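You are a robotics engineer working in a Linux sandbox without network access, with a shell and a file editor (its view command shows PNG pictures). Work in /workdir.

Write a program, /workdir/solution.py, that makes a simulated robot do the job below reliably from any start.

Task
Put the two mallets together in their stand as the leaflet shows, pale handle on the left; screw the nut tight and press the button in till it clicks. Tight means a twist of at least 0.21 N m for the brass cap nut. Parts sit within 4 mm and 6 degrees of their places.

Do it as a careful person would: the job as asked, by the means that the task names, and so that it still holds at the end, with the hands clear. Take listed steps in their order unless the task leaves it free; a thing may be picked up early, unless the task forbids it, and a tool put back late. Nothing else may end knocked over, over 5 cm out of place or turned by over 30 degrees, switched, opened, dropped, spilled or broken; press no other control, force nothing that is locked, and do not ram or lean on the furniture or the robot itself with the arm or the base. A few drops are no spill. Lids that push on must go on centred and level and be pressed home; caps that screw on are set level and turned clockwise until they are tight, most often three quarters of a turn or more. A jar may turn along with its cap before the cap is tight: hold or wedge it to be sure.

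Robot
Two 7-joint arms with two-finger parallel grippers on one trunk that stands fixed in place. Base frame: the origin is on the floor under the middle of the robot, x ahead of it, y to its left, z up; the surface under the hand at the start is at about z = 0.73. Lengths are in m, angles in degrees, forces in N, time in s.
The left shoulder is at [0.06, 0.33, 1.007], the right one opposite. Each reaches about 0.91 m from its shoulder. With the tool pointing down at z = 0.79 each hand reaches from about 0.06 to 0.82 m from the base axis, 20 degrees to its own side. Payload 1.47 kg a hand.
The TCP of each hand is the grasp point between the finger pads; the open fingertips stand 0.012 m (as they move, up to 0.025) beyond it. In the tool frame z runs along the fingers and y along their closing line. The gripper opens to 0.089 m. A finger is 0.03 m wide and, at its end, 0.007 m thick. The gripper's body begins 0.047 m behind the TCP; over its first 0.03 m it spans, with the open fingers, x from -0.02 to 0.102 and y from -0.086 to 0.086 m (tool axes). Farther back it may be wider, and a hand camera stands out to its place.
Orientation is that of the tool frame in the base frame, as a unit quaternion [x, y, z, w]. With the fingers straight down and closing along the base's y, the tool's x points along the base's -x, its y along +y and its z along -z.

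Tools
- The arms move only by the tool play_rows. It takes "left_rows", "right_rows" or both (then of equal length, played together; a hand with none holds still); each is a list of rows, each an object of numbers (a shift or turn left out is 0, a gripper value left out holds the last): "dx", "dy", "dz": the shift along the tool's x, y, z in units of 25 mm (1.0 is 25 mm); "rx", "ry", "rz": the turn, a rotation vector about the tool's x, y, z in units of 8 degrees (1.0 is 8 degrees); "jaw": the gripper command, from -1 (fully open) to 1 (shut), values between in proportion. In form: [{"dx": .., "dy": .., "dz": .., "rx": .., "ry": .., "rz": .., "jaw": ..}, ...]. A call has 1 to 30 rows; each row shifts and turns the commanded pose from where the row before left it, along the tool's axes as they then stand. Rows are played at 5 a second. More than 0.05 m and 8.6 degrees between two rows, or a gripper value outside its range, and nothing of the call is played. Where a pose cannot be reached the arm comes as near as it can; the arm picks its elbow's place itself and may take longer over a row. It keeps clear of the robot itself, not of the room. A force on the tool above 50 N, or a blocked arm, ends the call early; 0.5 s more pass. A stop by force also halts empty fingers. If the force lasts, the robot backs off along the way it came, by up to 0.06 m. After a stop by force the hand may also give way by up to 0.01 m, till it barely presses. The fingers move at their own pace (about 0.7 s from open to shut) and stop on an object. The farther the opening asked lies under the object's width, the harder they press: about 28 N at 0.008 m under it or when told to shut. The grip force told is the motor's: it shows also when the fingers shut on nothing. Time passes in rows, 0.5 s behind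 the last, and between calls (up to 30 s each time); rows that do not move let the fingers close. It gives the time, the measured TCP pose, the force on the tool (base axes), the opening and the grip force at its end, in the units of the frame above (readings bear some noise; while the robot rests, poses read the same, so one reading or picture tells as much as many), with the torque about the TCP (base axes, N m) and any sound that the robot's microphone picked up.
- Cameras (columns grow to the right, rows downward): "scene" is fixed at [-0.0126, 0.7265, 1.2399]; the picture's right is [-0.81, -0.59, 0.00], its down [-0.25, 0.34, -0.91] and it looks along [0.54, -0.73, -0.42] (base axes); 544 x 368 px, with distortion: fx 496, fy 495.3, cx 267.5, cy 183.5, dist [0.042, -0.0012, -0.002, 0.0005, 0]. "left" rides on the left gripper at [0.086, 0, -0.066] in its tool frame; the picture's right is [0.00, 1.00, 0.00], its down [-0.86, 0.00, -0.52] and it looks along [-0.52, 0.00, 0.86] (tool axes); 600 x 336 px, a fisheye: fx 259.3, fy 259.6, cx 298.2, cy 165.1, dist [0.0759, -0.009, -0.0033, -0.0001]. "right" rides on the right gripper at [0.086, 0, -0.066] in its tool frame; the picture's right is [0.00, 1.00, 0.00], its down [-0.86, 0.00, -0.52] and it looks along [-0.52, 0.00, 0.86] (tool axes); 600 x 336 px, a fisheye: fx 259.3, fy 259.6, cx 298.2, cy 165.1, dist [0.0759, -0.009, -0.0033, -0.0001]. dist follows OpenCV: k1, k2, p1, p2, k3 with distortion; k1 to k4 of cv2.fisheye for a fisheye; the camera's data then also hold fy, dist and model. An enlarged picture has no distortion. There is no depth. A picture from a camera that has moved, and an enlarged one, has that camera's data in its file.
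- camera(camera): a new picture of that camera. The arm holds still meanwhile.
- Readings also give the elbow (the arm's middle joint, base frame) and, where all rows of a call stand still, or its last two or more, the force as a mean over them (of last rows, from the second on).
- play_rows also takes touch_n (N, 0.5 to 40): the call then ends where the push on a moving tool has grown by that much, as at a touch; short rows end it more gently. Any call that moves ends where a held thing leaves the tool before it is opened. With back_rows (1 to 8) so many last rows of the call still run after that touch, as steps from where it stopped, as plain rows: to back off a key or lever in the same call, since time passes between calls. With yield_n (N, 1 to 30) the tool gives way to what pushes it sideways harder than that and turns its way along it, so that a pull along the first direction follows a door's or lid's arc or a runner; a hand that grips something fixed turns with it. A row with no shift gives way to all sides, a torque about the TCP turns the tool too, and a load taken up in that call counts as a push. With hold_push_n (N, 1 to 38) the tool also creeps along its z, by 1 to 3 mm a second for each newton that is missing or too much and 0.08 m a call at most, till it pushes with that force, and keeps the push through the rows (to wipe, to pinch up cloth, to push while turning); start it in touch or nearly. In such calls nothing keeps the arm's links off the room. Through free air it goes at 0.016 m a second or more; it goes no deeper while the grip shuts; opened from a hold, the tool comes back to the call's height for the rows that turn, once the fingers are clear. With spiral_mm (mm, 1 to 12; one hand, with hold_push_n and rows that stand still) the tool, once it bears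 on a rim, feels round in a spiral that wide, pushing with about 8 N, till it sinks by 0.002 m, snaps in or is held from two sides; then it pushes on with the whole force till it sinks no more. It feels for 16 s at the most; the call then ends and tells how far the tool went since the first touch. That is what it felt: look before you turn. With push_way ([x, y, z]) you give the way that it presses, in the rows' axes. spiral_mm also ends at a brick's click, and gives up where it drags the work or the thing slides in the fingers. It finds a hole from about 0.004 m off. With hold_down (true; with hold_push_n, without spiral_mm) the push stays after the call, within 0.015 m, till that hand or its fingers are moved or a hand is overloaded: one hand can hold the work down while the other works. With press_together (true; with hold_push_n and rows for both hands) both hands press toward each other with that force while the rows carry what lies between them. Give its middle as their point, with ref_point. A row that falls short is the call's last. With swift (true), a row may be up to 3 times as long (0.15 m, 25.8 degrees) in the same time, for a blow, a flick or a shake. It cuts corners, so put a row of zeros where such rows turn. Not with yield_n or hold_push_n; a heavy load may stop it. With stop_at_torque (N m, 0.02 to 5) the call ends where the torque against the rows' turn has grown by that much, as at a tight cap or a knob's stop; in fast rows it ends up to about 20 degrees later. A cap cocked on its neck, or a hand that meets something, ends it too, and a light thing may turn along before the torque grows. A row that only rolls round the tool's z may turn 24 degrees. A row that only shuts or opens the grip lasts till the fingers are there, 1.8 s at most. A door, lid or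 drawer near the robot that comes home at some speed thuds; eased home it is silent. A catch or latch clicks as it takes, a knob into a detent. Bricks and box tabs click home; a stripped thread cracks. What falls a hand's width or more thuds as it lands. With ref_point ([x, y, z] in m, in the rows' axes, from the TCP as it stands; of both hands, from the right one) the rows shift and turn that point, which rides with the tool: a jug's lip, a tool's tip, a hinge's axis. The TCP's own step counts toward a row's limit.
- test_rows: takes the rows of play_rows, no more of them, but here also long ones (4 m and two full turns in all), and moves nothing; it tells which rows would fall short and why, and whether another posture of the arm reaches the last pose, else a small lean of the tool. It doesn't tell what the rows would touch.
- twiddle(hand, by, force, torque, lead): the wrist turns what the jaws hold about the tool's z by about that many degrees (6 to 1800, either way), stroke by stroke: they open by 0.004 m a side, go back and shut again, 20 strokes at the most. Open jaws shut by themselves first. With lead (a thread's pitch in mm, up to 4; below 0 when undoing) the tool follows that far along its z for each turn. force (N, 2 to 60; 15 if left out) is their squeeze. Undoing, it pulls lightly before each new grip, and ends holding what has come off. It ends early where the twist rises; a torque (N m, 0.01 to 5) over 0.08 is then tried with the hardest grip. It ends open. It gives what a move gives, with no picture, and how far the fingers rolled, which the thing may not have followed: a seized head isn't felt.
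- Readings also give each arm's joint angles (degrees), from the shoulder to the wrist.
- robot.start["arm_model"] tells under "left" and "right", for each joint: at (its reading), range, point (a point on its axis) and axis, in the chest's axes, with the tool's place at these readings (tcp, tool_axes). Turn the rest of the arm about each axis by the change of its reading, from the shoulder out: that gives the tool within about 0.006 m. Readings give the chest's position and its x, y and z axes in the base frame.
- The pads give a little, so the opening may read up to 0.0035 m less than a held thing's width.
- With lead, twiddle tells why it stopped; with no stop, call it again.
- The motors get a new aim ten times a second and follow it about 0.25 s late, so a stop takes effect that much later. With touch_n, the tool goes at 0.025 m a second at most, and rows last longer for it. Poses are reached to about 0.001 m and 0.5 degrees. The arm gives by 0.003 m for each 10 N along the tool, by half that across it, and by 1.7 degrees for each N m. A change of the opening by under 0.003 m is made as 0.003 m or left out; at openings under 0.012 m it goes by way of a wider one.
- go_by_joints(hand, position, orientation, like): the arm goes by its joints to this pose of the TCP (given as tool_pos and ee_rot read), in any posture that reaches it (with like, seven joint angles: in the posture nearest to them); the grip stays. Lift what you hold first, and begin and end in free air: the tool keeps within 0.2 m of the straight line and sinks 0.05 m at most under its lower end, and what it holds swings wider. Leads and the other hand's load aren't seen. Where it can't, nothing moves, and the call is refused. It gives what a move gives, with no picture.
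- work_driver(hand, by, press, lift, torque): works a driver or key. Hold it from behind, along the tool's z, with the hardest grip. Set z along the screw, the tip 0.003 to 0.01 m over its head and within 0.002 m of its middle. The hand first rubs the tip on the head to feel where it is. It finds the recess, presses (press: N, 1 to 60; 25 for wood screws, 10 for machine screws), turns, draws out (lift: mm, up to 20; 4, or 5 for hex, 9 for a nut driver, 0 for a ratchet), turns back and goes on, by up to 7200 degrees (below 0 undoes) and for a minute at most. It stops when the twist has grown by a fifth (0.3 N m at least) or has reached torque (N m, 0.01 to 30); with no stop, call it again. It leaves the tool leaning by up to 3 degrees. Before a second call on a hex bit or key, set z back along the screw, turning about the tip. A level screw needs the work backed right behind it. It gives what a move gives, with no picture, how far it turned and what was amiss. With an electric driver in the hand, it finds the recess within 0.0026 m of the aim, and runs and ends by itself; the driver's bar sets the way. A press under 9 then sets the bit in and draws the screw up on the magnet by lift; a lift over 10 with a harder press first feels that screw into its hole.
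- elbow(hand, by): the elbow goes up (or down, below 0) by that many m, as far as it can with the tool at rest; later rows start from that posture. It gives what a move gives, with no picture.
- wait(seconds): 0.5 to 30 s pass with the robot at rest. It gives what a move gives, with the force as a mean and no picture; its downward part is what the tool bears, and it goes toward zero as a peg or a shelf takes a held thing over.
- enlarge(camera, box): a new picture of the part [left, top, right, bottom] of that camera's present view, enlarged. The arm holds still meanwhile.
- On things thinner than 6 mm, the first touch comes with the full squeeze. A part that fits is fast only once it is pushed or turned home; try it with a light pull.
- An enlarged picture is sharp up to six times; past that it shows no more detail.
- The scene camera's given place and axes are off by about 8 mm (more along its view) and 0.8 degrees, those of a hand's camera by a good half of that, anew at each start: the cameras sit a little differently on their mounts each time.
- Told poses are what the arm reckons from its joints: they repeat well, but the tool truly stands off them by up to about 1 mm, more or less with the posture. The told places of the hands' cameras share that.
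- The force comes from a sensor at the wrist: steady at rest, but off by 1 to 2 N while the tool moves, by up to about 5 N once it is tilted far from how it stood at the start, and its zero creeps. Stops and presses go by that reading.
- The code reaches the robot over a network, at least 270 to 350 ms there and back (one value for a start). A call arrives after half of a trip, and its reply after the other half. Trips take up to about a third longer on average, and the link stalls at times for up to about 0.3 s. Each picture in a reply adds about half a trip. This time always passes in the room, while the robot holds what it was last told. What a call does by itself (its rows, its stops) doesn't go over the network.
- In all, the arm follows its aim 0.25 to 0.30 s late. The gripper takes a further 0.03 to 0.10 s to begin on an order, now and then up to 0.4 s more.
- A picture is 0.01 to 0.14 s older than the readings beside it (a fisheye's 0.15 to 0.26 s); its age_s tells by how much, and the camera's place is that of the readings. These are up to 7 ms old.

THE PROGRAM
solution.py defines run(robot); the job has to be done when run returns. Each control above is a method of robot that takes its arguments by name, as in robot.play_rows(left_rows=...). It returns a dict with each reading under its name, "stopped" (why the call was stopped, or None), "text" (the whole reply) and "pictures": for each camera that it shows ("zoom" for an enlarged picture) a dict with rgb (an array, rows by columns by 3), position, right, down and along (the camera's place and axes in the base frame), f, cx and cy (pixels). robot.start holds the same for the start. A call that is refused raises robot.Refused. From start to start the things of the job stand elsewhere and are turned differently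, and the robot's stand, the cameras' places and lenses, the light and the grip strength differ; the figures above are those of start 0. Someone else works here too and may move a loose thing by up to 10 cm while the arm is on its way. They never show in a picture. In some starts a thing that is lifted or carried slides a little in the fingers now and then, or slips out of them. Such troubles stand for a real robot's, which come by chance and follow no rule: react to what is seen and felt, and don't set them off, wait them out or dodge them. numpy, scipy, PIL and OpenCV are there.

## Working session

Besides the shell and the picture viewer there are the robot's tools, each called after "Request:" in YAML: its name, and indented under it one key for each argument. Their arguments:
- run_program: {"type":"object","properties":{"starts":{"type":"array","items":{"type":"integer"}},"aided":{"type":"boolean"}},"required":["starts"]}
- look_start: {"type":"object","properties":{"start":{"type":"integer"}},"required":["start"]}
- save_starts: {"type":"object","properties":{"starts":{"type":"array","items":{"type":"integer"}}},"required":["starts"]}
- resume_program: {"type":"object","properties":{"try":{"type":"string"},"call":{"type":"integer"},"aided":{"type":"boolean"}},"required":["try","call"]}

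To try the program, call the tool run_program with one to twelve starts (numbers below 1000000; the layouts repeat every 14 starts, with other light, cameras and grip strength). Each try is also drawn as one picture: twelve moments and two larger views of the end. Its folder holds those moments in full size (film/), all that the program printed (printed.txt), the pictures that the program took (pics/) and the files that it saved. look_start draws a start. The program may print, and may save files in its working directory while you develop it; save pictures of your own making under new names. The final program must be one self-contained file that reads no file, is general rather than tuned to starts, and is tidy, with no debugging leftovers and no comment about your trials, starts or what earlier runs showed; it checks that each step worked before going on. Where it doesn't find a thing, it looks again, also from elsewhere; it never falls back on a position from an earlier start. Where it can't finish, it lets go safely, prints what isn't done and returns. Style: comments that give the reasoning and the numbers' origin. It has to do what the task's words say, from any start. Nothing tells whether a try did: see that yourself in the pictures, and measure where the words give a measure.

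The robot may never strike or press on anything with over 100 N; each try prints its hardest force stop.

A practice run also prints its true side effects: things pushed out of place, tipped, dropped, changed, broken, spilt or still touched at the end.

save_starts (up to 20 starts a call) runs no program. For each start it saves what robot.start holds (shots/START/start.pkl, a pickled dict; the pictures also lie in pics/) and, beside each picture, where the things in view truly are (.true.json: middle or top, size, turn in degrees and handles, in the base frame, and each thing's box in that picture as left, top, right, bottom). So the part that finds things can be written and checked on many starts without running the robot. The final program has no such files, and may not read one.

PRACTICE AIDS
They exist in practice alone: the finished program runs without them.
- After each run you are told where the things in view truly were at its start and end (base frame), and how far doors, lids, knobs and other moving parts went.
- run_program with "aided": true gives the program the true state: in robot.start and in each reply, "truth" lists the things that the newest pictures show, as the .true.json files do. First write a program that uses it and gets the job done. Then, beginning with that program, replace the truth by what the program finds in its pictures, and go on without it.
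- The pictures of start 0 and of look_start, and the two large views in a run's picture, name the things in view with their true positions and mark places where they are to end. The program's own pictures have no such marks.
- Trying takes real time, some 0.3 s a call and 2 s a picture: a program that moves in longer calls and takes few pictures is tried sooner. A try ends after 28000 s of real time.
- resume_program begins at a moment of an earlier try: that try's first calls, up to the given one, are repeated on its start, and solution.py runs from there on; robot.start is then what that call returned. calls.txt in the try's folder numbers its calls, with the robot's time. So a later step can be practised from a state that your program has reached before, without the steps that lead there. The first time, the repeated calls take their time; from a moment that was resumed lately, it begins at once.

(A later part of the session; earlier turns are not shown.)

```bash
cd /workdir/dev; cat p70_job.py
```

```text
# ---------------------------------------------------------------------------
# The job
# ---------------------------------------------------------------------------
# A step of the leaflet: the part, the handle that it belongs to, and three heights over that handle's butt (mm):
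# of the part's foot when it is home, when it first meets the handle, and when the fingers let go of it.
Step = namedtuple("Step", "part handle home meets let_go")

TIGHT = 0.3             # N m: the 0.21 asked for, and a margin for the wrist's reading
LEAD = 1.25             # mm a turn: the M8 thread of the stud
SHOWS = 0.7             # the least mark for a part that is expected in a place; an empty place gets under 0.3
TRIES = 12              # setbacks in any one step before the job is given up


class NotFound(Setback):
    """A part is nowhere to be seen."""


class Job:
    def __init__(self, robot):
        self.bench = bench = Bench()
        readings = dict(robot.start)
        self.left, self.right = self.arms = [Arm(robot, side, readings, bench) for side in ("left", "right")]
        self.left.other, self.right.other = self.right, self.left
        pale, brown = bench.pale, bench.brown
        # The leaflet's order. The nut rests 2 mm deep on the stud until it is turned; the button's peg goes in
        # loosely by 5 mm and is pressed from there.
        self.steps = [Step(pale, pale, 0, 42, 0), Step(brown, brown, 0, 42, 0),
                      Step(bench.ferrules[0], pale, 120, 208, 120), Step(bench.ferrules[1], brown, 120, 180, 120),
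                      Step(bench.head, pale, 134, 208, 134), Step(bench.nut, pale, 209, 218, 216),
                      Step(bench.cross, brown, 134, 180, 134), Step(bench.button, brown, 167, 180, 174)]
        self.mounted, self.done = set(), set()      # the parts that are in the stand, and those that are home too
        self.leans = {pale: np.eye(4), brown: np.eye(4)}    # how each handle has moved from standing straight
        self.calibrated, self.stocks = False, 0

    # --- where things belong
    def straight(self, handle, height=0):
        """The pose of a part with its foot that high (mm) on a handle that stands straight in its hole.

        The pale handle's hole is the left one, toward +y; the cross head lies along the stand."""
        side = 1 if handle is self.bench.pale else -1
        return self.bench.stand.pose @ shift([0, side * HOLE_SPACING / 2, HOLE_FLOOR + height * MM]) @ turn(Z, 90)

    def stack(self, handle):
        """The steps whose parts are mounted: the handle's own, and those of what is on it."""
        return [step for step in self.steps if step.handle is handle and step.part in self.mounted]

    def to_do(self):
        return [step for step in self.steps if step.part not in self.done]

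    def on_axis(self, step, height):
        return self.leans[step.handle] @ self.straight(step.handle, height)

    def is_home(self, step):
        return abs((inv(self.on_axis(step, step.home)) @ step.part.pose)[2, 3]) < 2.5 * MM

    def seat(self, step):
        part, bench = step.part, self.bench
        tip = apply(self.on_axis(step, 0), step.handle.shape.hull[:, 2].max() * Z)
        # On the pale handle a bore has to be lifted over the stud too, which stands 10 mm above the tenon.
        rise = (step.meets - step.let_go + 10 * (step.meets == 208)) * MM
        return Seat(part, self.on_axis(step, step.let_go), rise, None if part is step.handle else tip,
                    7 * MM if part is bench.button else None, tip[2], exact=True, coaxial=part is bench.nut)

    # --- looking
    def survey(self):
        """Find the stand and the leaflet, and calibrate each hand's camera on the stand."""
        bench, views = self.bench, []
        self.right.rest()
        for x, y in ((0.62, 0.12), (0.57, 0.3), (0.62, -0.1), (0.72, 0.1)):
            views.append(overlook(self.left, np.array([x, y, TABLE])))
            bench.find(bench.stand, views, np.arange(-30, 31, 6))
            bench.find_leaflet(views)
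            if bench.stand.pose is not None and bench.leaflet.pose is not None:
                break
        else:
            raise Setback("the stand or its leaflet was not seen")
        # With the leaflet known, all else is lower than 0.1 m.
        bench.set_clutter(np.full(bench.bare.shape, 0.1))
        poses = []
        for arm in self.arms:
            arm.other.rest()
            views = [overlook(arm, bench.stand.middle), *circle_stand(arm, bench)]
            poses.append(bench.calibrate(arm.camera, views))
        bench.stand.pose = blend(*poses, 0.5)
        bench.stand.pose[2, 3] = TABLE
        self.calibrated = True

    def take_stock(self):
        """Look over the whole table, find every loose thing afresh, and map what else is there."""
        bench, views = self.bench, []
        loose = [part for part in bench.parts if part not in self.mounted]
        # At first all parts are laid out the usual way up; one that was lost sight of since may lie anyhow.
        fallen = [part for part in loose if part.pose is None and self.stocks]
        # Each time from 25 mm further round, so that nothing stays hidden behind a finger or a handle.
        foot = bench.stand.pose[:3, 3] + apply(turn(Z, 135 * self.stocks), 25 * MM * X) * bool(self.stocks)
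        self.stocks += 1
        # The second round is only for parts that the first did not show.
        for points in ([(-0.1, -0.45), (-0.12, -0.15), (0.06, -0.2), (0.04, 0.05), (-0.1, 0.28)],
                       [(-0.16, 0.05), (0.1, 0.3), (0.15, -0.05), (0.05, -0.45), (-0.16, -0.3)]):
            for point in foot + np.pad(points, ((0, 0), (0, 1))):
                arm = self.left if point[1] > 0 else self.right
                arm.other.rest()
                arm.grip(FULL_GAP)
                with contextlib.suppress(Setback):
                    views.append(overlook(arm, point))
            bench.find_parts(loose, views, fallen)
            missing = [part for part in loose if part.pose is None]
            if not missing:
                break
            fallen += missing
        bench.find_leaflet(views)
        bench.map_clutter(views)

    def measure_stack(self, arm, handle):
        """See how a handle leans in its hole, and how high its uppermost part sits. Returns whether that part shows."""
        steps = self.stack(handle)
        # The nut and the button can stand anywhere between two heights, so they say nothing about the handle.
        last, firm = steps[-1], [s for s in steps if s.let_go == s.home]
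        tip = apply(handle.pose, handle.shape.hull[:, 2].max() * Z) + 28 * MM * np.vstack([np.eye(3), -np.eye(3)])
        view = arm.photo(np.vstack([tip, *(s.part.points() for s in (firm[-1], last) if s.part is not handle)]))
        others = self.bench.known([s.part for s in firm]) + ([Placed(arm.load.shape, arm.pose @ arm.load_pose)] if arm.load else [])
        straight = [Placed(s.part.shape, self.straight(handle, s.home)) for s in firm]

        def lean(v):
            return about(self.straight(handle, 20)[:3, 3], nudge(v))

        # The hole leaves the handle 1.5 degrees of play each way. The shifts take up the camera's own error,
        # which the load shares; more than 4 mm of it is a mismatch.
        spread = (0.7, 0.7, 0.5, 1.0, 1.0, 3 if self.bench.cross in self.mounted and handle is self.bench.brown else 0.01)
        fits = [fit([view], straight, lean, spread, 2 * MM, others, (0, 0, 0, a, b, 0)) for a in (0, -1.1, 1.1) for b in (0, -1.1, 1.1)]
        v, support = max(fits, key=lambda f: f[1].sum() + f[1][-1] - np.maximum(np.abs(f[0][:3]) - 4, 0).sum())
        placed = [Placed(t.shape, lean(v) @ t.pose) for t in straight]
        if last not in firm:
            others = [t for t in others if t is not last.part]
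            home = Placed(last.part.shape, lean(v) @ self.straight(handle, last.home))
            (up,), edges = max((fit([view], [home], lambda u: shift(u[0] * MM * home.pose[:3, 2]), [3], 1.5 * MM, others + placed, [u])
                                for u in range(0, last.let_go - last.home + 2, 2)), key=lambda f: f[1][0])
            placed, support = [*placed, Placed(home.shape, home.pose @ shift(up * MM * Z))], [*support, *edges]
        marks = [mark(view.colour_share(t, others + [o for o in placed if o is not t]), edges) for t, edges in zip(placed, support)]
        # A load may hide all but the handle's tip, and then that is all that matters.
        if (max(marks) if arm.load else marks[-1]) < SHOWS:
            return False
        self.leans[handle] = lean(v)
        for step, t in zip(steps, placed):
            step.part.pose = t.pose
        return True

    def inspect(self):
        """Look at the stand from the front, and count as mounted, or as home, only what shows so."""
        # The part that went astray may have dropped into its place.
        for step in self.to_do()[:1]:
            if step.part.pose is None:
                self.mount(step, step.home)
        if not self.mounted:
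            return
        arm, point = self.left, self.bench.stand.pose[:3, 3] + 0.17 * Z
        options = list(itertools.product((0.26, 0.3, 0.34), range(-45, 31, 15), (55, 45, 35)))
        arm.other.rest()
        arm.grip(FULL_GAP)
        arm.go_to_one_of([arm.viewpoint(point, distance, bearing, tilt, 0) for distance, bearing, tilt in options],
                         np.array([10 * distance + abs(bearing) / 30 - tilt / 15 for distance, bearing, tilt in options]))
        for handle in (self.bench.pale, self.bench.brown):
            for step in self.stack(handle)[::-1]:
                if self.measure_stack(arm, handle):
                    if not self.is_home(step):
                        self.done.discard(step.part)
                    break
                self.unmount(step)

    def mount(self, step, height):
        step.part.pose = self.on_axis(step, height)
        self.mounted.add(step.part)

    def unmount(self, step):
        step.part.pose, self.leans[step.handle] = None, np.eye(4)
        self.mounted.discard(step.part)
        self.done.discard(step.part)

    def measure_load(self, arm):
        """See how the part lies in the fingers: it can have slid along the pads, or swung between them.
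        Returns whether it lies about as was thought."""
        part, tool = arm.load, arm.pose
        pose, pivot = tool @ arm.load_pose, (fingertip(part.width) - 8 * MM) * Z
        view = arm.photo(apply(pose, part.shape.hull * 1.3 - 0.3 * part.shape.middle))

        def move(v):
            return tool @ about(pivot, nudge(v)) @ inv(tool)

        fits = []
        for far, swing in ((0, 0), (4, 7), (9, 16)):
            starts = {(x, 0, z, 0, ry, 0) for x in (-far, 0, far) for z in (-far, 0, far) for ry in (-swing, 0, swing)}
            fits += [fit([view], [Placed(part.shape, pose)], move, (3, 1, 3, 0.3, 4, 0.3), 2.5 * MM, (), s) for s in starts]
            v, support = max(fits, key=lambda f: f[1][0])
            # With most of its edges in place, no other pose can match better.
            if support[0] > 0.7:
                break
        if mark(view.colour_share(Placed(part.shape, move(v) @ pose), ()), support[0]) < SHOWS:
            raise Setback(f"the {part.name} cannot be made out in the fingers")
        arm.load_pose = inv(tool) @ move(v) @ pose
        return norm(v[:3]) < 5 and norm(v[3:]) < 5

    # --- taking and putting
    def holds(self, arm):
        """The pads give by up to 3.5 mm; any other opening means that the part is gone, or is held askew."""
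        return -6 * MM < arm.gap - arm.load.width < 3 * MM

    def check_hold(self, arm):
        if not self.holds(arm):
            raise Setback(f"the fingers are {arm.gap / MM:.0f} mm apart on the {arm.load.name}")

    def reach_for(self, part, plan):
        """Bring the open fingers round the part. Returns the pose over it from which they came down."""
        arm = plan.arm
        arm.other.rest()
        arm.grip(part.width + OPENING)
        arm.travel(plan.way[0], plan.posture)
        # Someone may have moved it meanwhile, so look again from close by.
        view = arm.photo(apply(part.pose, part.shape.hull * 1.5 - 0.5 * part.shape.middle))
        score, pose = self.bench.examine(part, [view], part.pose, 12 * MM)
        if score < SURE:
            self.bench.let_downs.append((part, part.middle))
            part.pose = None
            raise Setback(f"the {part.name} is not where it was seen")
        way = pose @ inv(part.pose) @ plan.way
        part.pose = pose
        arm.slide(way[0])
        if arm.slide(way[-1], touch_n=5) and arm.pose[2, 3] > way[-1][2, 3] + 1.5 * MM:
            raise Setback(f"the fingers met something on their way to the {part.name}")
        arm.settle(way[-1], np.zeros(3))
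        return way[0]

    def take(self, part, plan):
        arm, above = plan.arm, self.reach_for(part, plan)
        arm.grip(0)
        arm.load, arm.load_pose, arm.origin, part.pose = part, inv(plan.grasp), part.pose, None
        if not self.holds(arm):
            gap = arm.gap
            self.let_go(arm, above[2, 3] - arm.pose[2, 3])
            raise Setback(f"the fingers shut to {gap / MM:.0f} mm on the {part.name}")
        arm.slide(above)
        self.check_hold(arm)

    def let_go(self, arm, rise):
        part, arm.load = arm.load, None
        arm.grip(max(part.width, arm.gap) + OPENING)
        arm.rise(rise)

    def present(self, arm, seat):
        """Carry the load to the seat and measure it in the fingers. Returns the pose that it is to get."""
        for _ in range(3):
            grasp = inv(arm.load_pose)
            ways = seat.ways(grasp)
            detour = np.array([norm(rotvec(inv(arm.pose) @ way[0])) for way in ways])
            cost, i, posture = best_placing(arm, seat, grasp, np.minimum(detour / 60, 0.5), arm.other.q)
            if not np.isfinite(cost):
                raise Setback(f"there is no way to place the {arm.load.name} as it lies in the fingers")
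            arm.travel(ways[i, 0], posture)
            self.check_hold(arm)
            if self.measure_load(arm):
                break
        return seat.goals[i]

    def lower(self, arm, goal, start, beyond):
        """Hold the load `start` over the goal, then feel down, to `beyond` it. Returns how far short it stops."""
        axis, tool = goal[:3, 2] if goal[2, 2] > 0.95 else Z, goal @ inv(arm.load_pose)

        def short():
            return (apply(arm.pose @ arm.load_pose, np.zeros(3)) - goal[:3, 3]) @ axis

        arm.slide(shift(max(short(), start) * axis) @ tool)
        arm.slide(shift(start * axis) @ tool)
        arm.settle(shift(start * axis) @ tool, arm.load_pose[:3, 3])
        touched = arm.slide(shift(-beyond * axis) @ tool, 5 * MM, touch_n=4)
        self.check_hold(arm)
        return short() if touched else -np.inf

    def put_down(self, arm, spot):
        goal = self.present(arm, spot)
        if not -10 * MM < self.lower(arm, goal, 4 * MM, 11 * MM) < 2 * MM:
< truncated lines 282-287 >
...le after which the part gets
        to its seat, each at a cost under `limit`. Only a part that has no other way is moved more than once."""
        places = free_spots(self.bench, self.arms, part)
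        untried = [[Spot(part, shift(place) @ turn(Z, yaw), lie, rest) for place in places
                    for yaw in range(0, part.period or 360, 45 if part.turns_matter(lie) else 360)]
                   for lie, rest in [*zip(part.lies, part.lies), *part.topples]]
        reached = [(None, part.pose)]
        for first, start in reached:
            for spots in filter(None, untried):
                plans = list(itertools.islice(takings(self.arms, start, spots[0]), 10))
                for spot in list(spots) if plans else ():
                    plan = best_plan(plans, spot, 4 if first is None else 1)
                    if plan.cost < limit:
                        with later():
                            if best_plan(takings(self.arms, spot.rest, seat), seat, 2).cost < min(limit, 2 * AWKWARD):
                                return first or (plan, spot)
                        spots.remove(spot)
                        if limit == np.inf:
                            reached.append((first or (plan, spot), spot.rest))
        return None

    def prepare(self, step, later=contextlib.nullcontext):
        """A plan that takes the step's part to its seat. If there is no good one, as the bench will be `later`,
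        the part is first moved to a free place on the table, which hands it over or turns it round."""
        part = step.part
        for moves_left in range(4, -1, -1):
            with later():
                seat = self.seat(step)
                plan = best_plan(takings(self.arms, part.pose, seat), seat)
            move = plan.cost > AWKWARD and moves_left and part not in self.mounted and self.detour(part, seat, later, plan.cost - 1)
            if not move:
                return plan
            self.take(part, move[0])
            self.put_down(move[0].arm, move[1])

    @contextlib.contextmanager
    def as_before(self, step):
        """Lets the bench be for a while as it will be when that step's turn comes."""
        earlier = [s for s in self.steps[:self.steps.index(step)] if s.part not in self.mounted]
        poses = [s.part.pose for s in earlier]
        for s in earlier:
            s.part.pose = self.on_axis(s, s.home)
        try:
            yield
        finally:
            for s, pose in zip(earlier, poses):
                s.part.pose = pose

    # --- the steps
    def bring(self, arm, step):
        """Bring the load onto its handle, or into its hole, as far as it goes by itself."""
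        part, depth = step.part, (step.meets - step.let_go) * MM
        # A part that has slid on by 40 mm drops the rest of the way; the nut and the button have to be right.
        play = 4.5 * MM if depth > 10 * MM else 2.5 * MM
        for _ in range(4):
            seat = self.seat(step)
            goal = self.present(arm, seat)
            if part is not step.handle:
                if not self.measure_stack(arm, step.handle):
                    raise Setback(f"the {step.handle.name} does not show as it should")
                goal = self.on_axis(step, step.let_go) @ inv(seat.pose) @ goal
            short = self.lower(arm, goal, depth + 4 * MM, 7 * MM)
            if depth > 10 * MM and play < short < depth + 3 * MM:
                # It binds, or rests on a chamfer: push it on, giving way to the sides.
                arm.press(8, 25, yield_n=2)
                self.check_hold(arm)
                short = (arm.pose @ arm.load_pose)[2, 3] - goal[2, 3]
            if -5 * MM < short < play:
                return
            arm.slide(shift((seat.rise + HOVER - max(short, -6 * MM)) * goal[:3, 2]) @ arm.pose)
            self.check_hold(arm)
        raise Setback(f"the {part.name} does not go into its place")

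    def leave(self, arm, step):
        """Let go of the part, and see that it stays on its handle."""
        arm.load = None
        self.mount(step, step.let_go)
        arm.grip(step.part.width + OPENING)
        arm.rise(lift_over(arm.pose, self.seat(step).top + 25 * MM))
        if not self.measure_stack(arm, step.handle):
            raise Setback(f"the {step.part.name} does not show in its place")

    def steady(self, arm, handle):
        """Take the handle by its waist, 88 mm over the butt: it would turn along with the nut."""
        waist = apply(handle.pose, 88 * MM * Z)
        options = list(itertools.product(range(-60, 61, 10), (77, 68, 85, 60), (0, 180)))
        ways = np.array([[shift(waist) @ leaning(arm.bearing(waist) + side, tilt) @ turn(Z, roll) @ shift(-back * MM * Z)
                          for back in (70, 50, 30, 10)] for side, tilt, roll in options])
        cost, i, posture = best_way(arm, ways, 50 * MM, np.array([abs(tilt - 77) / 20 for _, tilt, _ in options]), beside=arm.other.q)
        if not np.isfinite(cost):
            raise Setback(f"the {arm.side} hand cannot get at the {handle.name}")
        arm.grip(50 * MM)
        arm.travel(ways[i, 0], posture)
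        arm.way_back = ways[i, 0]
        if arm.slide(ways[i, -1], touch_n=5):
            raise Setback(f"the fingers met something on their way to the {handle.name}")
        arm.settle(ways[i, -1], np.zeros(3))
        arm.grip(0)
        if not 20 * MM < arm.gap < 34 * MM:
            raise Setback(f"the {handle.name} is not between the fingers")

    def stop_steadying(self, arm):
        if arm.way_back is not None:
            arm.grip(50 * MM)
            arm.slide(arm.way_back)
            arm.way_back = None

    def screw_nut(self, step, plan):
        """Set the nut on the stud, unless it is there already, and turn it until it is tight."""
        nut, arm = step.part, plan.arm
        if nut in self.mounted:
            self.reach_for(nut, plan)
            self.steady(arm.other, step.handle)
            # It may have jammed on its way, so ease it first.
            turns, foot = [-120, 480], nut.pose[:3, 3]
        else:
            self.take(nut, plan)
            self.present(arm, self.seat(step))
            self.steady(arm.other, step.handle)
            self.bring(arm, step)
            turns, foot = [360], (arm.pose @ arm.load_pose)[:3, 3]
            arm.load = None
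            self.mount(step, step.let_go)
        # After a first turn the nut stays on by itself. The fingers then go down to just over the head, from
        # where they reach the nut on all of its seven turns.
        low = arm.pose[:3, 3] + self.on_axis(step, step.home)[:3, 3] - foot
        for by in turns + [900] * 4:
            why = arm.call("twiddle", hand=arm.side, by=by, force=15, torque=TIGHT, lead=np.sign(by) * LEAD)["stopped"]
            if by > 0:
                if why:
                    break
                arm.slide(shift(low - arm.pose[:3, 3]) @ arm.pose, 5 * MM)
        if "torque asked for" not in (why or ""):
            raise Setback(f"the nut did not get tight: {why or 'it turns on and on'}")
        self.stop_steadying(arm.other)
        self.leave(arm, step)

    def touch(self, part, onward, ignore=()):
        """Set the shut fingertips down on the top of the part, in a posture from which they can go on by the
        vector `onward`. Returns the arm, and the pose from which it came down."""
        points = part.points()
        crown = points[points[:, 2] > points[:, 2].max() - 1.5 * MM].mean(0)
        options = list(itertools.product(EVERY_YAW, (0, 10, 20, 30)))
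        # A leaning tool bears on the lower edge of its tips.
        ways = np.array([[shift(crown + off) @ leaning(yaw, tilt) @ shift([(PAD - 3 * MM) * bool(tilt), 0, -fingertip(0)])
                          for off in (30 * MM * Z, 6 * MM * Z, -4 * MM * Z, onward)] for yaw, tilt in options])
        # The tips are longest along the tool's x, which helps with a part that rolls under them.
        costs = np.array([tilt / 10 + 2 * abs(unit(onward) @ turn(Z, yaw)[:3, 1]) for yaw, tilt in options])
        (cost, i, posture), arm = min(((best_way(arm, ways, 0, costs, [part, *ignore]), arm) for arm in self.arms),
                                      key=lambda f: f[0][0] + 0.5 * f[1].at_rest())
        if not np.isfinite(cost):
            raise Setback(f"no fingertips reach the {part.name}")
        arm.other.rest()
        arm.grip(0)
        arm.travel(ways[i, 0], posture)
        arm.settle(ways[i, 1], np.zeros(3))
        if not arm.slide(ways[i, 2], 1.5 * MM, touch_n=2.5):
            raise Setback(f"the fingertips did not meet the {part.name}")
        return arm, ways[i, 0]

    def draw_out(self, part):
        """Draw a part that the fingers cannot get round 30 mm toward open room, by its top."""
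        steps = np.array([turn(Z, yaw)[:3, 0] for yaw in EVERY_YAW]) * 30 * MM
        room = sum(self.bench.clearance(part.points() + share * steps[:, None], [part]).min(1) for share in (0.3, 0.6, 1))
        spots = free_spots(self.bench, self.arms, part, 1) or [self.bench.MIDDLE]
        step = steps[(room + 0.3 * steps @ unit((spots[0] - part.middle) * [1, 1, 0])).argmax()]
        arm, above = self.touch(part, step)
        part.pose = None
        arm.slide(shift(step) @ arm.pose, 3 * MM, hold_push_n=4, push_way=[float(v) for v in arm.pose[:3, :3].T @ -Z])
        arm.slide(shift(step) @ above)

    def press_button(self, step):
        """Press the button with the shut fingertips, harder and harder, until it clicks."""
        arm, above = self.touch(step.part, -9 * MM * Z, [self.bench.cross, step.handle])
        heard = any(arm.press(newtons, 10).get("heard") for newtons in (8, 15, 22, 30, 38))
        # The rows count from the commanded pose, which the pressing has left up to 30 mm too deep.
        arm.rise(40 * MM)
        arm.slide(shift(10 * MM * Z) @ above)
        arm.grip(FULL_GAP)
        if not self.measure_stack(arm, step.handle) or not (heard or self.is_home(step)):
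            raise Setback("the button did not click home")

    def do(self, step):
        bench, part = self.bench, step.part
        if part.pose is None:
            raise NotFound(f"the {part.name} was not found")
        if part not in self.mounted or part is bench.nut:
            plan = self.prepare(step)
            if not np.isfinite(plan.cost):
                if part not in self.mounted:
                    self.draw_out(part)
                raise Setback(f"no arm could take the {part.name} as it lay")
            if part is bench.nut:
                self.screw_nut(step, plan)
            else:
                self.take(part, plan)
                self.bring(plan.arm, step)
                self.leave(plan.arm, step)
        if part is bench.button:
            self.press_button(step)
        if not self.is_home(step):
            raise Setback(f"the {part.name} stands too high")
        self.done.add(part)

    # --- after a setback
    def withdraw(self, arm):
        """Open fingers that have nothing to carry, and rise until hand and load are clear of everything."""
        if arm.load and not self.holds(arm):
            # Fingers that have lost their part on its way down a handle shut on that handle.
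            on_handle = any(h.distance(apply(arm.pose, fingertip(arm.gap) * Z)) < 3 * MM for h in self.bench.cradles if h in self.mounted)
            if on_handle or arm.gap < 3 * MM:
                arm.load = None
        self.stop_steadying(arm)
        if not arm.load and arm.reading("gripper_force") > 5:
            arm.grip(arm.gap + 2 * OPENING)
        poses = np.array([shift(up * Z) @ arm.pose for up in np.arange(0, 0.16, 0.01)])
        clear = arm.hand_room(poses, arm.gap, arm.load_points(), 10 * MM) >= 0
        if not clear[0]:
            arm.slide(poses[clear.argmax() or -1])

    def put_back(self, arm):
        """Lay the load down by feel, as it may lie anyhow in the fingers: where it was taken, or on a free spot."""
        part, grasp = arm.load, inv(arm.load_pose)
        spots = [shift(spot) @ turn(Z, yaw) @ resting(part.shape, lie) for lie in part.lies
                 for spot in free_spots(self.bench, self.arms, part) for yaw in range(0, 360, 90)]
        arm.other.rest()
        for place in [arm.origin] + spots:
            seat = Seat(part, shift(15 * MM * Z) @ place, rise=20 * MM)
            cost, i, posture = best_placing(arm, seat, grasp, beside=arm.other.q)
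            if np.isfinite(cost):
                arm.travel(seat.ways(grasp)[i, 0], posture)
                return self.put_here(arm)
        raise Setback(f"there is no place to put the {part.name} down")

    def put_here(self, arm):
        height = arm.pose[2, 3]
        arm.slide(shift((TABLE - height) * Z) @ arm.pose, 5 * MM, touch_n=4)
        self.let_go(arm, height - arm.pose[2, 3])

    def free_hands(self):
        # Fingers that have just lost their part need a moment to shut.
        self.left.call("wait", seconds=1)
        for arm in self.arms:
            self.withdraw(arm)
        for arm in self.arms:
            if arm.load:
                self.put_back(arm)

    # --- the whole
    def attempt(self):
        """Go on from whatever state the bench is in, until the job is done or something goes wrong."""
        if self.stocks:
            self.free_hands()
            self.inspect()
        elif not self.calibrated:
            self.survey()
        if any(step.part not in self.mounted for step in self.steps):
            self.take_stock()
        # A part that lies close to the stand may be out of reach once the handles stand: move it beforehand.
        for step in self.steps[4:] if not self.mounted else ():
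            if step.part.pose is not None and step.part is not self.bench.nut:
                self.prepare(step, functools.partial(self.as_before, step))
        for step in self.to_do():
            self.do(step)
        self.inspect()
        if self.to_do():
            raise Setback(f"the {self.to_do()[0].part.name} did not stay in its place")

    def run(self):
        setbacks = Counter()
        while max(setbacks.values(), default=0) < TRIES:
            try:
                self.attempt()
                break
            except Setback as setback:
                print(f"Setback: {setback}.")
                # A search takes in the whole table, each time from other places; four of them are enough.
                setbacks[len(self.done)] += 3 if isinstance(setback, NotFound) else 1
        with contextlib.suppress(Setback):
            self.free_hands()
        for arm in self.arms:
            with contextlib.suppress(Setback):
                if arm.load:
                    self.put_here(arm)
                arm.rest()
        missing = [step.part.name for step in self.to_do()]
        print(f"Not done: {', '.join(missing)}." if missing else "Both mallets stand assembled; the nut is tight, the button in.")


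def run(robot):
    Job(robot).run()
```

```bash
cd /workdir/dev; sed -n 278,292p p70_job.py; cat p40_arm.py
```

```text
    def put_down(self, arm, spot):
        goal = self.present(arm, spot)
        if not -10 * MM < self.lower(arm, goal, 4 * MM, 11 * MM) < 2 * MM:
            raise Setback(f"the {spot.part.name} did not meet the table where it should")
        spot.part.pose = goal @ inv(spot.pose) @ spot.rest
        self.let_go(arm, lift_over(arm.pose, spot.top + 30 * MM))

    def detour(self, part, seat, later, limit):
        """The first move (plan, spot) of the shortest chain of moves over the table after which the part gets
        to its seat, each at a cost under `limit`. Only a part that has no other way is moved more than once."""
        places = free_spots(self.bench, self.arms, part)
        untried = [[Spot(part, shift(place) @ turn(Z, yaw), lie, rest) for place in places
                    for yaw in range(0, part.period or 360, 45 if part.turns_matter(lie) else 360)]
                   for lie, rest in [*zip(part.lies, part.lies), *part.topples]]


# ---------------------------------------------------------------------------
# The arms
# ---------------------------------------------------------------------------
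# With the wrist bent back to within 25 degrees of its stop, go_by_joints may refuse or flip the arm over.
# So from 40 degrees off that stop on, the arm is led by rows.
BENT_BACK = np.radians(-55)


class Setback(Exception):
    """A step did not go as planned; the message tells what was seen or felt."""


class Chain:
    """An arm's kinematics, from the model that the robot gives. Joint angles are in radians."""

    def __init__(self, start, side):
        model, chest = start["arm_model"][side], shift(start["chest position"])
        chest[:3, :3] = Rotation.from_matrix(np.transpose(start["chest axes"])).as_matrix()
        self.at, (self.low, self.high) = np.radians(model["at"]), np.radians(model["range"]).T
        self.points, self.axes = apply(chest, model["point"]), unit(model["axis"]) @ chest[:3, :3].T
        self.tool = chest @ shift(model["tcp"])
        self.tool[:3, :3] = chest[:3, :3] @ Rotation.from_matrix(np.transpose(model["tool_axes"])).as_matrix()
        # The elbow is straight at 23 degrees; the arm itself stops short of that, so stay 15 degrees off.
        self.low[3] = np.radians(38)
        self.low[[4, 5, 6]] += np.radians(8)
        self.high[[3, 4, 5, 6]] -= np.radians(8)
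        # First guesses for the inverse: postures with the elbow up and the hand over the table.
        guesses = np.radians(np.random.default_rng(0).uniform(
            (-80, -60, 0, 40, -165, -85, -165), (80, 80, 0, 170, 165, 165, 165), (150000, 7)))
        poses = self.forward(guesses)[0]
        useful = (poses[:, 0, 3] > 0.3) & (np.abs(poses[:, 2, 3] - TABLE - 0.2) < 0.25) & (poses[:, 2, 2] < 0.2)
        self.guesses, self.tree = guesses[useful], cKDTree(self.key(poses[useful]))

    @staticmethod
    def key(poses):
        return np.c_[poses[:, :3, 3], 0.15 * poses[:, :3, 0], 0.25 * poses[:, :3, 2]]

    def forward(self, q):
        """For a stack of postures: the tool poses, and a point on each joint's axis with that axis."""
        R, t, points, axes = np.eye(3), np.zeros(3), [], []
        for j in range(7):
            points.append(np.broadcast_to(R @ self.points[j] + t, (len(q), 3)))
            axes.append(np.broadcast_to(R @ self.axes[j], (len(q), 3)))
            K, a = np.cross(np.eye(3), self.axes[j]), (q[:, j] - self.at[j])[:, None, None]
            R = R @ (np.eye(3) + np.sin(a) * K + (1 - np.cos(a)) * (K @ K))
            t = points[-1] - R @ self.points[j]
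        T = np.tile(np.eye(4), (len(q), 1, 1))
        T[:, :3, :3], T[:, :3, 3] = R, t
        return T @ self.tool, np.stack(points, 1), np.stack(axes, 1)

    def jacobian(self, q):
        """The tool poses, and how each joint moves the tool; a radian of turn counts as 0.3 m."""
        T, points, axes = self.forward(q)
        return T, np.concatenate([np.cross(axes, T[:, None, :3, 3] - points), 0.3 * axes], 2)

    def solve(self, poses, q, rounds=24):
        """Postures near q for a stack of poses (damped least squares), and which of them get there."""
        for i in range(rounds):
            T, J = self.jacobian(q)
            twist = Rotation.from_matrix(poses[:, :3, :3] @ T[:, :3, :3].transpose(0, 2, 1)).as_rotvec()
            error = np.c_[poses[:, :3, 3] - T[:, :3, 3], 0.3 * twist]
            # The spare freedom is spent on keeping the elbow up.
            drift = -0.4 * q * np.eye(7)[2] * (i < rounds - 6)
            wanted = error - (drift[:, None] @ J)[:, 0]
            move = drift + (J @ np.linalg.solve(J.transpose(0, 2, 1) @ J + 2e-4 * np.eye(6), wanted[..., None]))[..., 0]
            q = np.clip(q + move / np.maximum(1, np.abs(move).max(1, keepdims=True) / 0.35), self.low, self.high)
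        return q, np.linalg.norm(error, axis=1) < 0.7 * MM

    def ease(self, q):
        """How readily the tool moves in its stiffest direction (m a radian), over the least that will do: the
        robot refuses ways that pass below 0.01, close to a singular posture, and 0.018 leaves a margin."""
        return np.linalg.svd(self.jacobian(q)[1], compute_uv=False)[:, -1] / 0.018

    def strain(self, q):
        """How ill a posture lends itself to straight moves: near a stop, or near a singular one."""
        stop, ease = np.degrees(np.minimum(q - self.low, self.high - q)), self.ease(q)
        return np.where(ease < 1, np.inf, np.exp(-stop / 10).sum(1) + np.exp(1 - ease) + 0.3 * np.abs(q[:, 2]))

    def links(self, q):
        """Balls (centres and radii) that cover the arm from the shoulder to the flange."""
        T, points, _ = self.forward(q)
        line = np.stack([points[:, 1], points[:, 3], points[:, 5], apply(T, [-0.247 * Z])[:, 0], apply(T, [-0.19 * Z])[:, 0]], 1)
        balls = [(line[:, i] + s * (line[:, i + 1] - line[:, i]), radius)
                 for i, (count, radius) in enumerate(((4, 0.08), (8, 0.07), (3, 0.058), (3, 0.048)))
                 for s in np.linspace(0, 1, count)]
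        return np.stack([b[0] for b in balls], 1), np.array([b[1] for b in balls])


class Arm:
    def __init__(self, robot, side, readings, bench):
        self.robot, self.side, self.readings, self.bench = robot, side, readings, bench
        self.chain = Chain(robot.start, side)
        self.camera = Camera(robot.start["pictures"][side], self.pose)
        self.outward, self.random = 1 if side == "left" else -1, np.random.default_rng(0)
        self.load = self.load_pose = None       # the part in the fingers, and its pose in the tool frame
        self.origin = None                      # the pose from which that part was taken
        self.other = self.way_back = None       # the other arm; the pose to which a steadying hand withdraws

    # --- readings
    def call(self, control, **arguments):
        try:
            return self.note(getattr(self.robot, control)(**arguments))
        except self.robot.Refused as refusal:
            raise Setback(f"the {self.side} arm refused a call: {refusal}")

    def note(self, reply):
        self.readings.update({k: v for k, v in reply.items() if k.startswith(("left_", "right_"))})
        if self.load and f"({self.side} hand): the held thing left" in (reply.get("stopped") or ""):
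            part, self.load = self.load, None
            raise Setback(f"the {part.name} slipped out of the fingers")
        return reply

    def reading(self, name):
        return self.readings[f"{self.side}_{name}"]

    @property
    def pose(self):
        T = shift(self.reading("tool_pos"))
        T[:3, :3] = Rotation.from_quat(self.reading("ee_rot")).as_matrix()
        return T

    @property
    def q(self):
        return np.radians(self.reading("joint angles"))

    @property
    def gap(self):
        return self.reading("finger_gap")

    def photo(self, points=None):
        """An enlarged picture of these points; without points, of the widest square."""
        size = self.camera.lens.size
        low, high = (size - size[1]) / 2, (size + size[1]) / 2
        if points is not None:
            pixels = self.camera.lens.project(apply(inv(self.pose @ self.camera.seat @ self.camera.mount), points))
            middle = np.clip((pixels.min(0) + pixels.max(0)) / 2, 50, size - 50)
            half = np.clip(np.ptp(pixels, axis=0).max() / 2 + 8, 50, size[1] / 2)
            low, high = np.maximum(middle - half, 0), np.minimum(middle + half, size)
        reply = self.call("enlarge", camera=self.side, box=[int(v) for v in (*low, *high)])
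        return View(reply["pictures"]["zoom"], self.camera, self.pose, self.gap)

    # --- plain moves
    def play(self, rows, **options):
        return self.call("play_rows", **{f"{self.side}_rows": rows}, **options)

    def follow(self, way, **options):
        """Move from the pose that is read now through these. Only a move that feels its way may be stopped."""
        # Rows count in 25 mm and 8 degrees.
        rows = [dict(zip(("dx", "dy", "dz", "rx", "ry", "rz"), map(float, np.r_[T[:3, 3] / 0.025, rotvec(T) / 8])))
                for T in (inv(a) @ b for a, b in zip([self.pose, *way], way))]
        for i in range(0, len(rows), 30):
            stopped = self.play(rows[i:i + 30], **options)["stopped"]
            if stopped and not options:
                raise Setback(f"the {self.side} arm was {stopped}")
            if stopped:
                return True
        return False

    def slide(self, target, step=20 * MM, **options):
        start = self.pose
        far, degrees = norm(target[:3, 3] - start[:3, 3]), norm(rotvec(inv(start) @ target))
        count = max(1, int(np.ceil(max(far / step, degrees / 6))))
        return self.follow([blend(start, target, (i + 1) / count) for i in range(count)], **options)

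    def rise(self, height):
        self.slide(shift(height * Z) @ self.pose)

    def settle(self, target, point):
        """Correct until `point` (tool frame) is within 0.5 mm of its aim; a move alone scatters by 1 mm."""
        for _ in range(4):
            if norm(apply(self.pose, point) - apply(target, point)) < 0.5 * MM:
                return
            self.slide(target)
        if norm(apply(self.pose, point) - apply(target, point)) > 2.5 * MM:
            raise Setback(f"the {self.side} arm falls short of its aim")

    def grip(self, gap):
        if abs(gap - self.gap) > 2 * MM:
            self.play([{"jaw": float(np.clip(1 - 2 * gap / FULL_GAP, -1, 1))}])

    def press(self, newtons, rows, **options):
        """Push straight down with that force for so many rows."""
        down = self.pose[:3, :3].T @ -Z
        return self.play([{}] * rows, hold_push_n=newtons, push_way=[float(v) for v in down], **options)

    # --- room
    def hand_room(self, poses, gap, load=None, spare=0.0, ignore=()):
        """Room (see Bench.room) around the hand at each pose; `load` is points that ride with it."""
        points, radii = hand_skin(round(gap / MM))
        if load is not None:
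            points, radii = np.vstack([points, load]), np.r_[radii, np.zeros(len(load))]
        spare = np.broadcast_to(spare, len(poses))[:, None]
        return np.concatenate([self.bench.room(apply(poses[i:i + 100], points), radii + spare[i:i + 100], ignore)
                               for i in range(0, len(poses), 100)])

    def balls(self, q):
        """Balls that cover the arm, the gripper and the camera."""
        centres, radii = self.chain.links(q)
        hand = np.array([(0, 0, 5), (0, 35, -45), (0, -35, -45), (0, 0, -100), (0, 0, -150), (92, 0, -84)]) * MM
        return (np.concatenate([centres, apply(self.chain.forward(q)[0], hand)], 1),
                np.r_[radii, np.array([32, 42, 42, 62, 55, 30]) * MM])

    def arm_room(self, q, beside=None):
        """Room around the arm's links in each posture, with the other arm in the posture `beside`."""
        room = self.bench.room(*self.chain.links(q))
        if beside is not None:
            (mine, radii), (theirs, their_radii) = self.balls(q), self.other.balls(beside[None])
            apart = np.linalg.norm(mine[:, :, None] - theirs[0], axis=3) - radii[:, None] - their_radii
            room = np.minimum(room, apart.min((1, 2)) / (30 * MM))
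        return room

    def postures(self, ways, beside=None):
        """For each way (tool poses passed in straight moves): the best posture at its first pose, and a cost."""
        ways, tries = np.array(ways), 4
        q = self.chain.guesses[self.chain.tree.query(self.chain.key(ways[:, 0]), tries)[1].ravel()]
        ways, cost = np.repeat(ways, tries, 0), np.zeros(len(q))
        for k in range(ways.shape[1]):
            alive = np.flatnonzero(np.isfinite(cost))
            if not len(alive):
                break
            solved, reached = self.chain.solve(ways[alive, k], q[alive], 12 if k else 24)
            room = self.arm_room(solved, beside)
            # A joint that has to swing far on so short a way would make the arm flip over.
            reached &= (room >= 0) & ((k == 0) | (np.abs(solved - q[alive]).max(1) < np.radians(45)))
            cost[alive] = np.where(reached, np.maximum(cost[alive], self.chain.strain(solved) + 1 - room), np.inf)
            q[alive] = solved
            if k == 0:
                first = q.copy()
        # A wrist that stays near the middle of its ranges needs no wide swings from one job to the next.
        cost = (cost + 0.12 * np.abs(first[:, [4, 6]]).sum(1)).reshape(-1, tries)
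        pick = cost.argmin(1)
        return first.reshape(-1, tries, 7)[np.arange(len(pick)), pick], cost.min(1)

    # --- long moves
    def load_points(self):
        return None if self.load is None else apply(self.load_pose, self.load.shape.hull)

    def route(self, goal, shunned, count, spare):
        """Postures that lead to `goal` in straight joint moves, by way of some of `count` random ones, or None.

        The hand keeps `spare` more room than usual on its way, and the arm keeps off the `shunned` postures."""
        start = self.q
        # The hand stays off the robot's body, and a load, which may slip, well over the table.
        least_x = min(self.bench.front() + 0.09 if self.load else 0.42, *self.chain.forward(np.array([start, goal]))[0][:, 0, 3] - 0.01)

        # An arm that begins nearer to something than it should has 25 degrees in which to get clear.
        owed = 1.2 * min(self.arm_room(start[None], self.other.q)[0], 0)

        def free(q):
            poses, left = self.chain.forward(q)[0], np.maximum(1 - np.degrees(np.abs(q - start).max(1)) / 25, 0)
            # The hand may leave and arrive close to things, but has to gain 2 mm of room with each degree.
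            on = np.degrees(np.minimum(np.abs(q - start).max(1), np.abs(q - goal).max(1)))
            clear = (self.arm_room(q, self.other.q) >= owed * left) & (self.chain.ease(q) >= np.minimum(on / 15, 1))
            for posture in shunned:
                clear &= np.degrees(np.abs(q - posture).max(1)) > np.minimum(on, 12)
            if clear.any():
                clear &= self.hand_room(poses, self.gap, self.load_points(), np.minimum(on * 2 * MM, spare)) >= 0
            return (clear | (on < 1.5)) & (poses[:, 0, 3] > least_x)

        # Waypoints lie about the direct way, mostly higher and drawn in; the first ones just lift the hand off.
        lifts = np.radians([(0, -up, 0, bend, 0, 0, 0) for up in (8, 18) for bend in (0, 15)])
        scatter = np.radians(self.random.normal((0, -15, 0, 12, 0, 0, 0), (15, 15, 0, 18, 40, 25, 25), (count, 7)))
        nodes = start + np.outer(np.clip(self.random.uniform(-0.5, 1.5, count), 0, 1), goal - start)
        nodes = np.vstack([start + lifts, goal + lifts, nodes + scatter * self.random.uniform(0.2, 1.2, (count, 1))])
        nodes = np.clip(nodes, self.chain.low, self.chain.high)
        nodes = np.vstack([start, goal, nodes[free(nodes)]])
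        length = np.linalg.norm((nodes[:, None] - nodes) * (2, 2, 1, 2, 1, 1, 0.5), axis=2) + 0.4
        # Only the legs of the shortest way are tested, until one is found that is free all along.
        passed = set()
        while len(passed) < 60:
            total, before = shortest_path(length, indices=0, return_predecessors=True)
            if not np.isfinite(total[1]):
                break
            path = [1]
            while path[0] != 0:
                path.insert(0, before[path[0]])
            for a, b in (leg for leg in zip(path, path[1:]) if leg not in passed):
                if not free(np.linspace(nodes[a], nodes[b], int(np.degrees(np.abs(nodes[a] - nodes[b]).max()) / 2) + 2)).all():
                    length[a, b] = length[b, a] = np.inf
                    break
                passed.add((a, b))
            else:
                return nodes[path]
        return None

    def swing(self, posture, pose):
        """One straight move of the joints. Returns False if the robot refuses it."""
        if posture[5] < BENT_BACK - 0.01:
            # A row may go 50 mm and 8.6 degrees; the model's error needs some of that.
            way = self.chain.forward(np.linspace(self.q, posture, 41))[0]
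            longest = max(max(norm(T[:3, 3]) / 0.035, norm(rotvec(T)) / 6) for T in np.linalg.inv(way[:-1]) @ way[1:])
            way = self.chain.forward(np.linspace(self.q, posture, int(40 * longest) + 2))[0]
            return not self.follow([*way[1:-1], pose])
        try:
            reply = self.robot.go_by_joints(hand=self.side, position=pose[:3, 3].tolist(), like=np.degrees(posture).tolist(),
                                            orientation=Rotation.from_matrix(pose[:3, :3]).as_quat().tolist())
        except self.robot.Refused:
            return False
        if self.note(reply)["stopped"]:
            raise Setback(f"the {self.side} arm was {reply['stopped']}")
        return True

    def travel(self, pose, posture):
        """Go to the pose by the joints, in legs so short that the robot takes each of them straight."""
        shunned = []
        for count, spare in ((30, 25 * MM), (60, 25 * MM), (60, 15 * MM), (90, 6 * MM)):
            path = self.route(posture, shunned, count, spare)
            if path is None:
                continue
            legs = []
            for a, b in zip(path, path[1:]):
                shares = np.linspace(0, 1, int(np.abs((b - a)[:6]).max() / np.radians(70)) + 2)[1:]
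                if b[5] < BENT_BACK < a[5]:
                    shares = np.sort([*shares, (BENT_BACK - a[5]) / (b[5] - a[5])])
                legs += [a + share * (b - a) for share in shares]
            for q, T in zip(legs, [*self.chain.forward(np.array(legs))[0][:-1], pose]):
                if not self.swing(q, T):
                    shunned.append((self.q + q) / 2)
                    break
                if np.abs(self.q - q).max() > np.radians(50):
                    # The robot has chosen another posture, for which the rest of the way was not tested.
                    break
            else:
                return
        raise Setback(f"the {self.side} arm finds no free way")

    def go_to_one_of(self, poses, costs):
        """Travel to the cheapest of the poses that is within reach and has room."""
        poses = np.array(poses)
        q, strain = self.postures(poses[:, None], self.other.q)
        costs = costs + strain + 0.1 * np.abs(q - self.q).sum(1)
        for i in np.argsort(costs)[:np.isfinite(costs).sum()]:
            if self.hand_room(poses[i:i + 1], self.gap, self.load_points(), 15 * MM)[0] >= 0:
                return self.travel(poses[i], q[i])
        raise Setback(f"the {self.side} arm cannot get to where it has to look from")

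    def rest_pose(self):
        """Drawn back to its own side, high, and out of the other arm's way."""
        return shift([0.36, 0.36 * self.outward, TABLE + 0.33]) @ leaning(0, 20)

    def at_rest(self):
        return norm(self.pose[:3, 3] - self.rest_pose()[:3, 3]) < 0.01

    def rest(self):
        if not self.at_rest():
            self.go_to_one_of([self.rest_pose()], 0)

    def viewpoint(self, point, distance, bearing, tilt, roll):
        """The tool pose from which the camera faces `point`, `tilt` off the vertical toward `bearing`.

        With no roll the fingers show on the robot's side of the picture."""
        camera = turn(Z, bearing) @ turn(Y, -tilt) @ turn(X, 180) @ turn(Z, 90 + roll) @ shift(-distance * Z)
        return shift(point) @ camera @ inv(self.camera.seat)

    def bearing(self, point):
        return heading(point - self.chain.points[0])


def leaning(bearing, tilt):
    """The tool pointing `tilt` off straight down toward `bearing`, with its camera on the upper side."""
    return turn(Z, bearing) @ turn(Y, -tilt) @ turn(X, 180)
```

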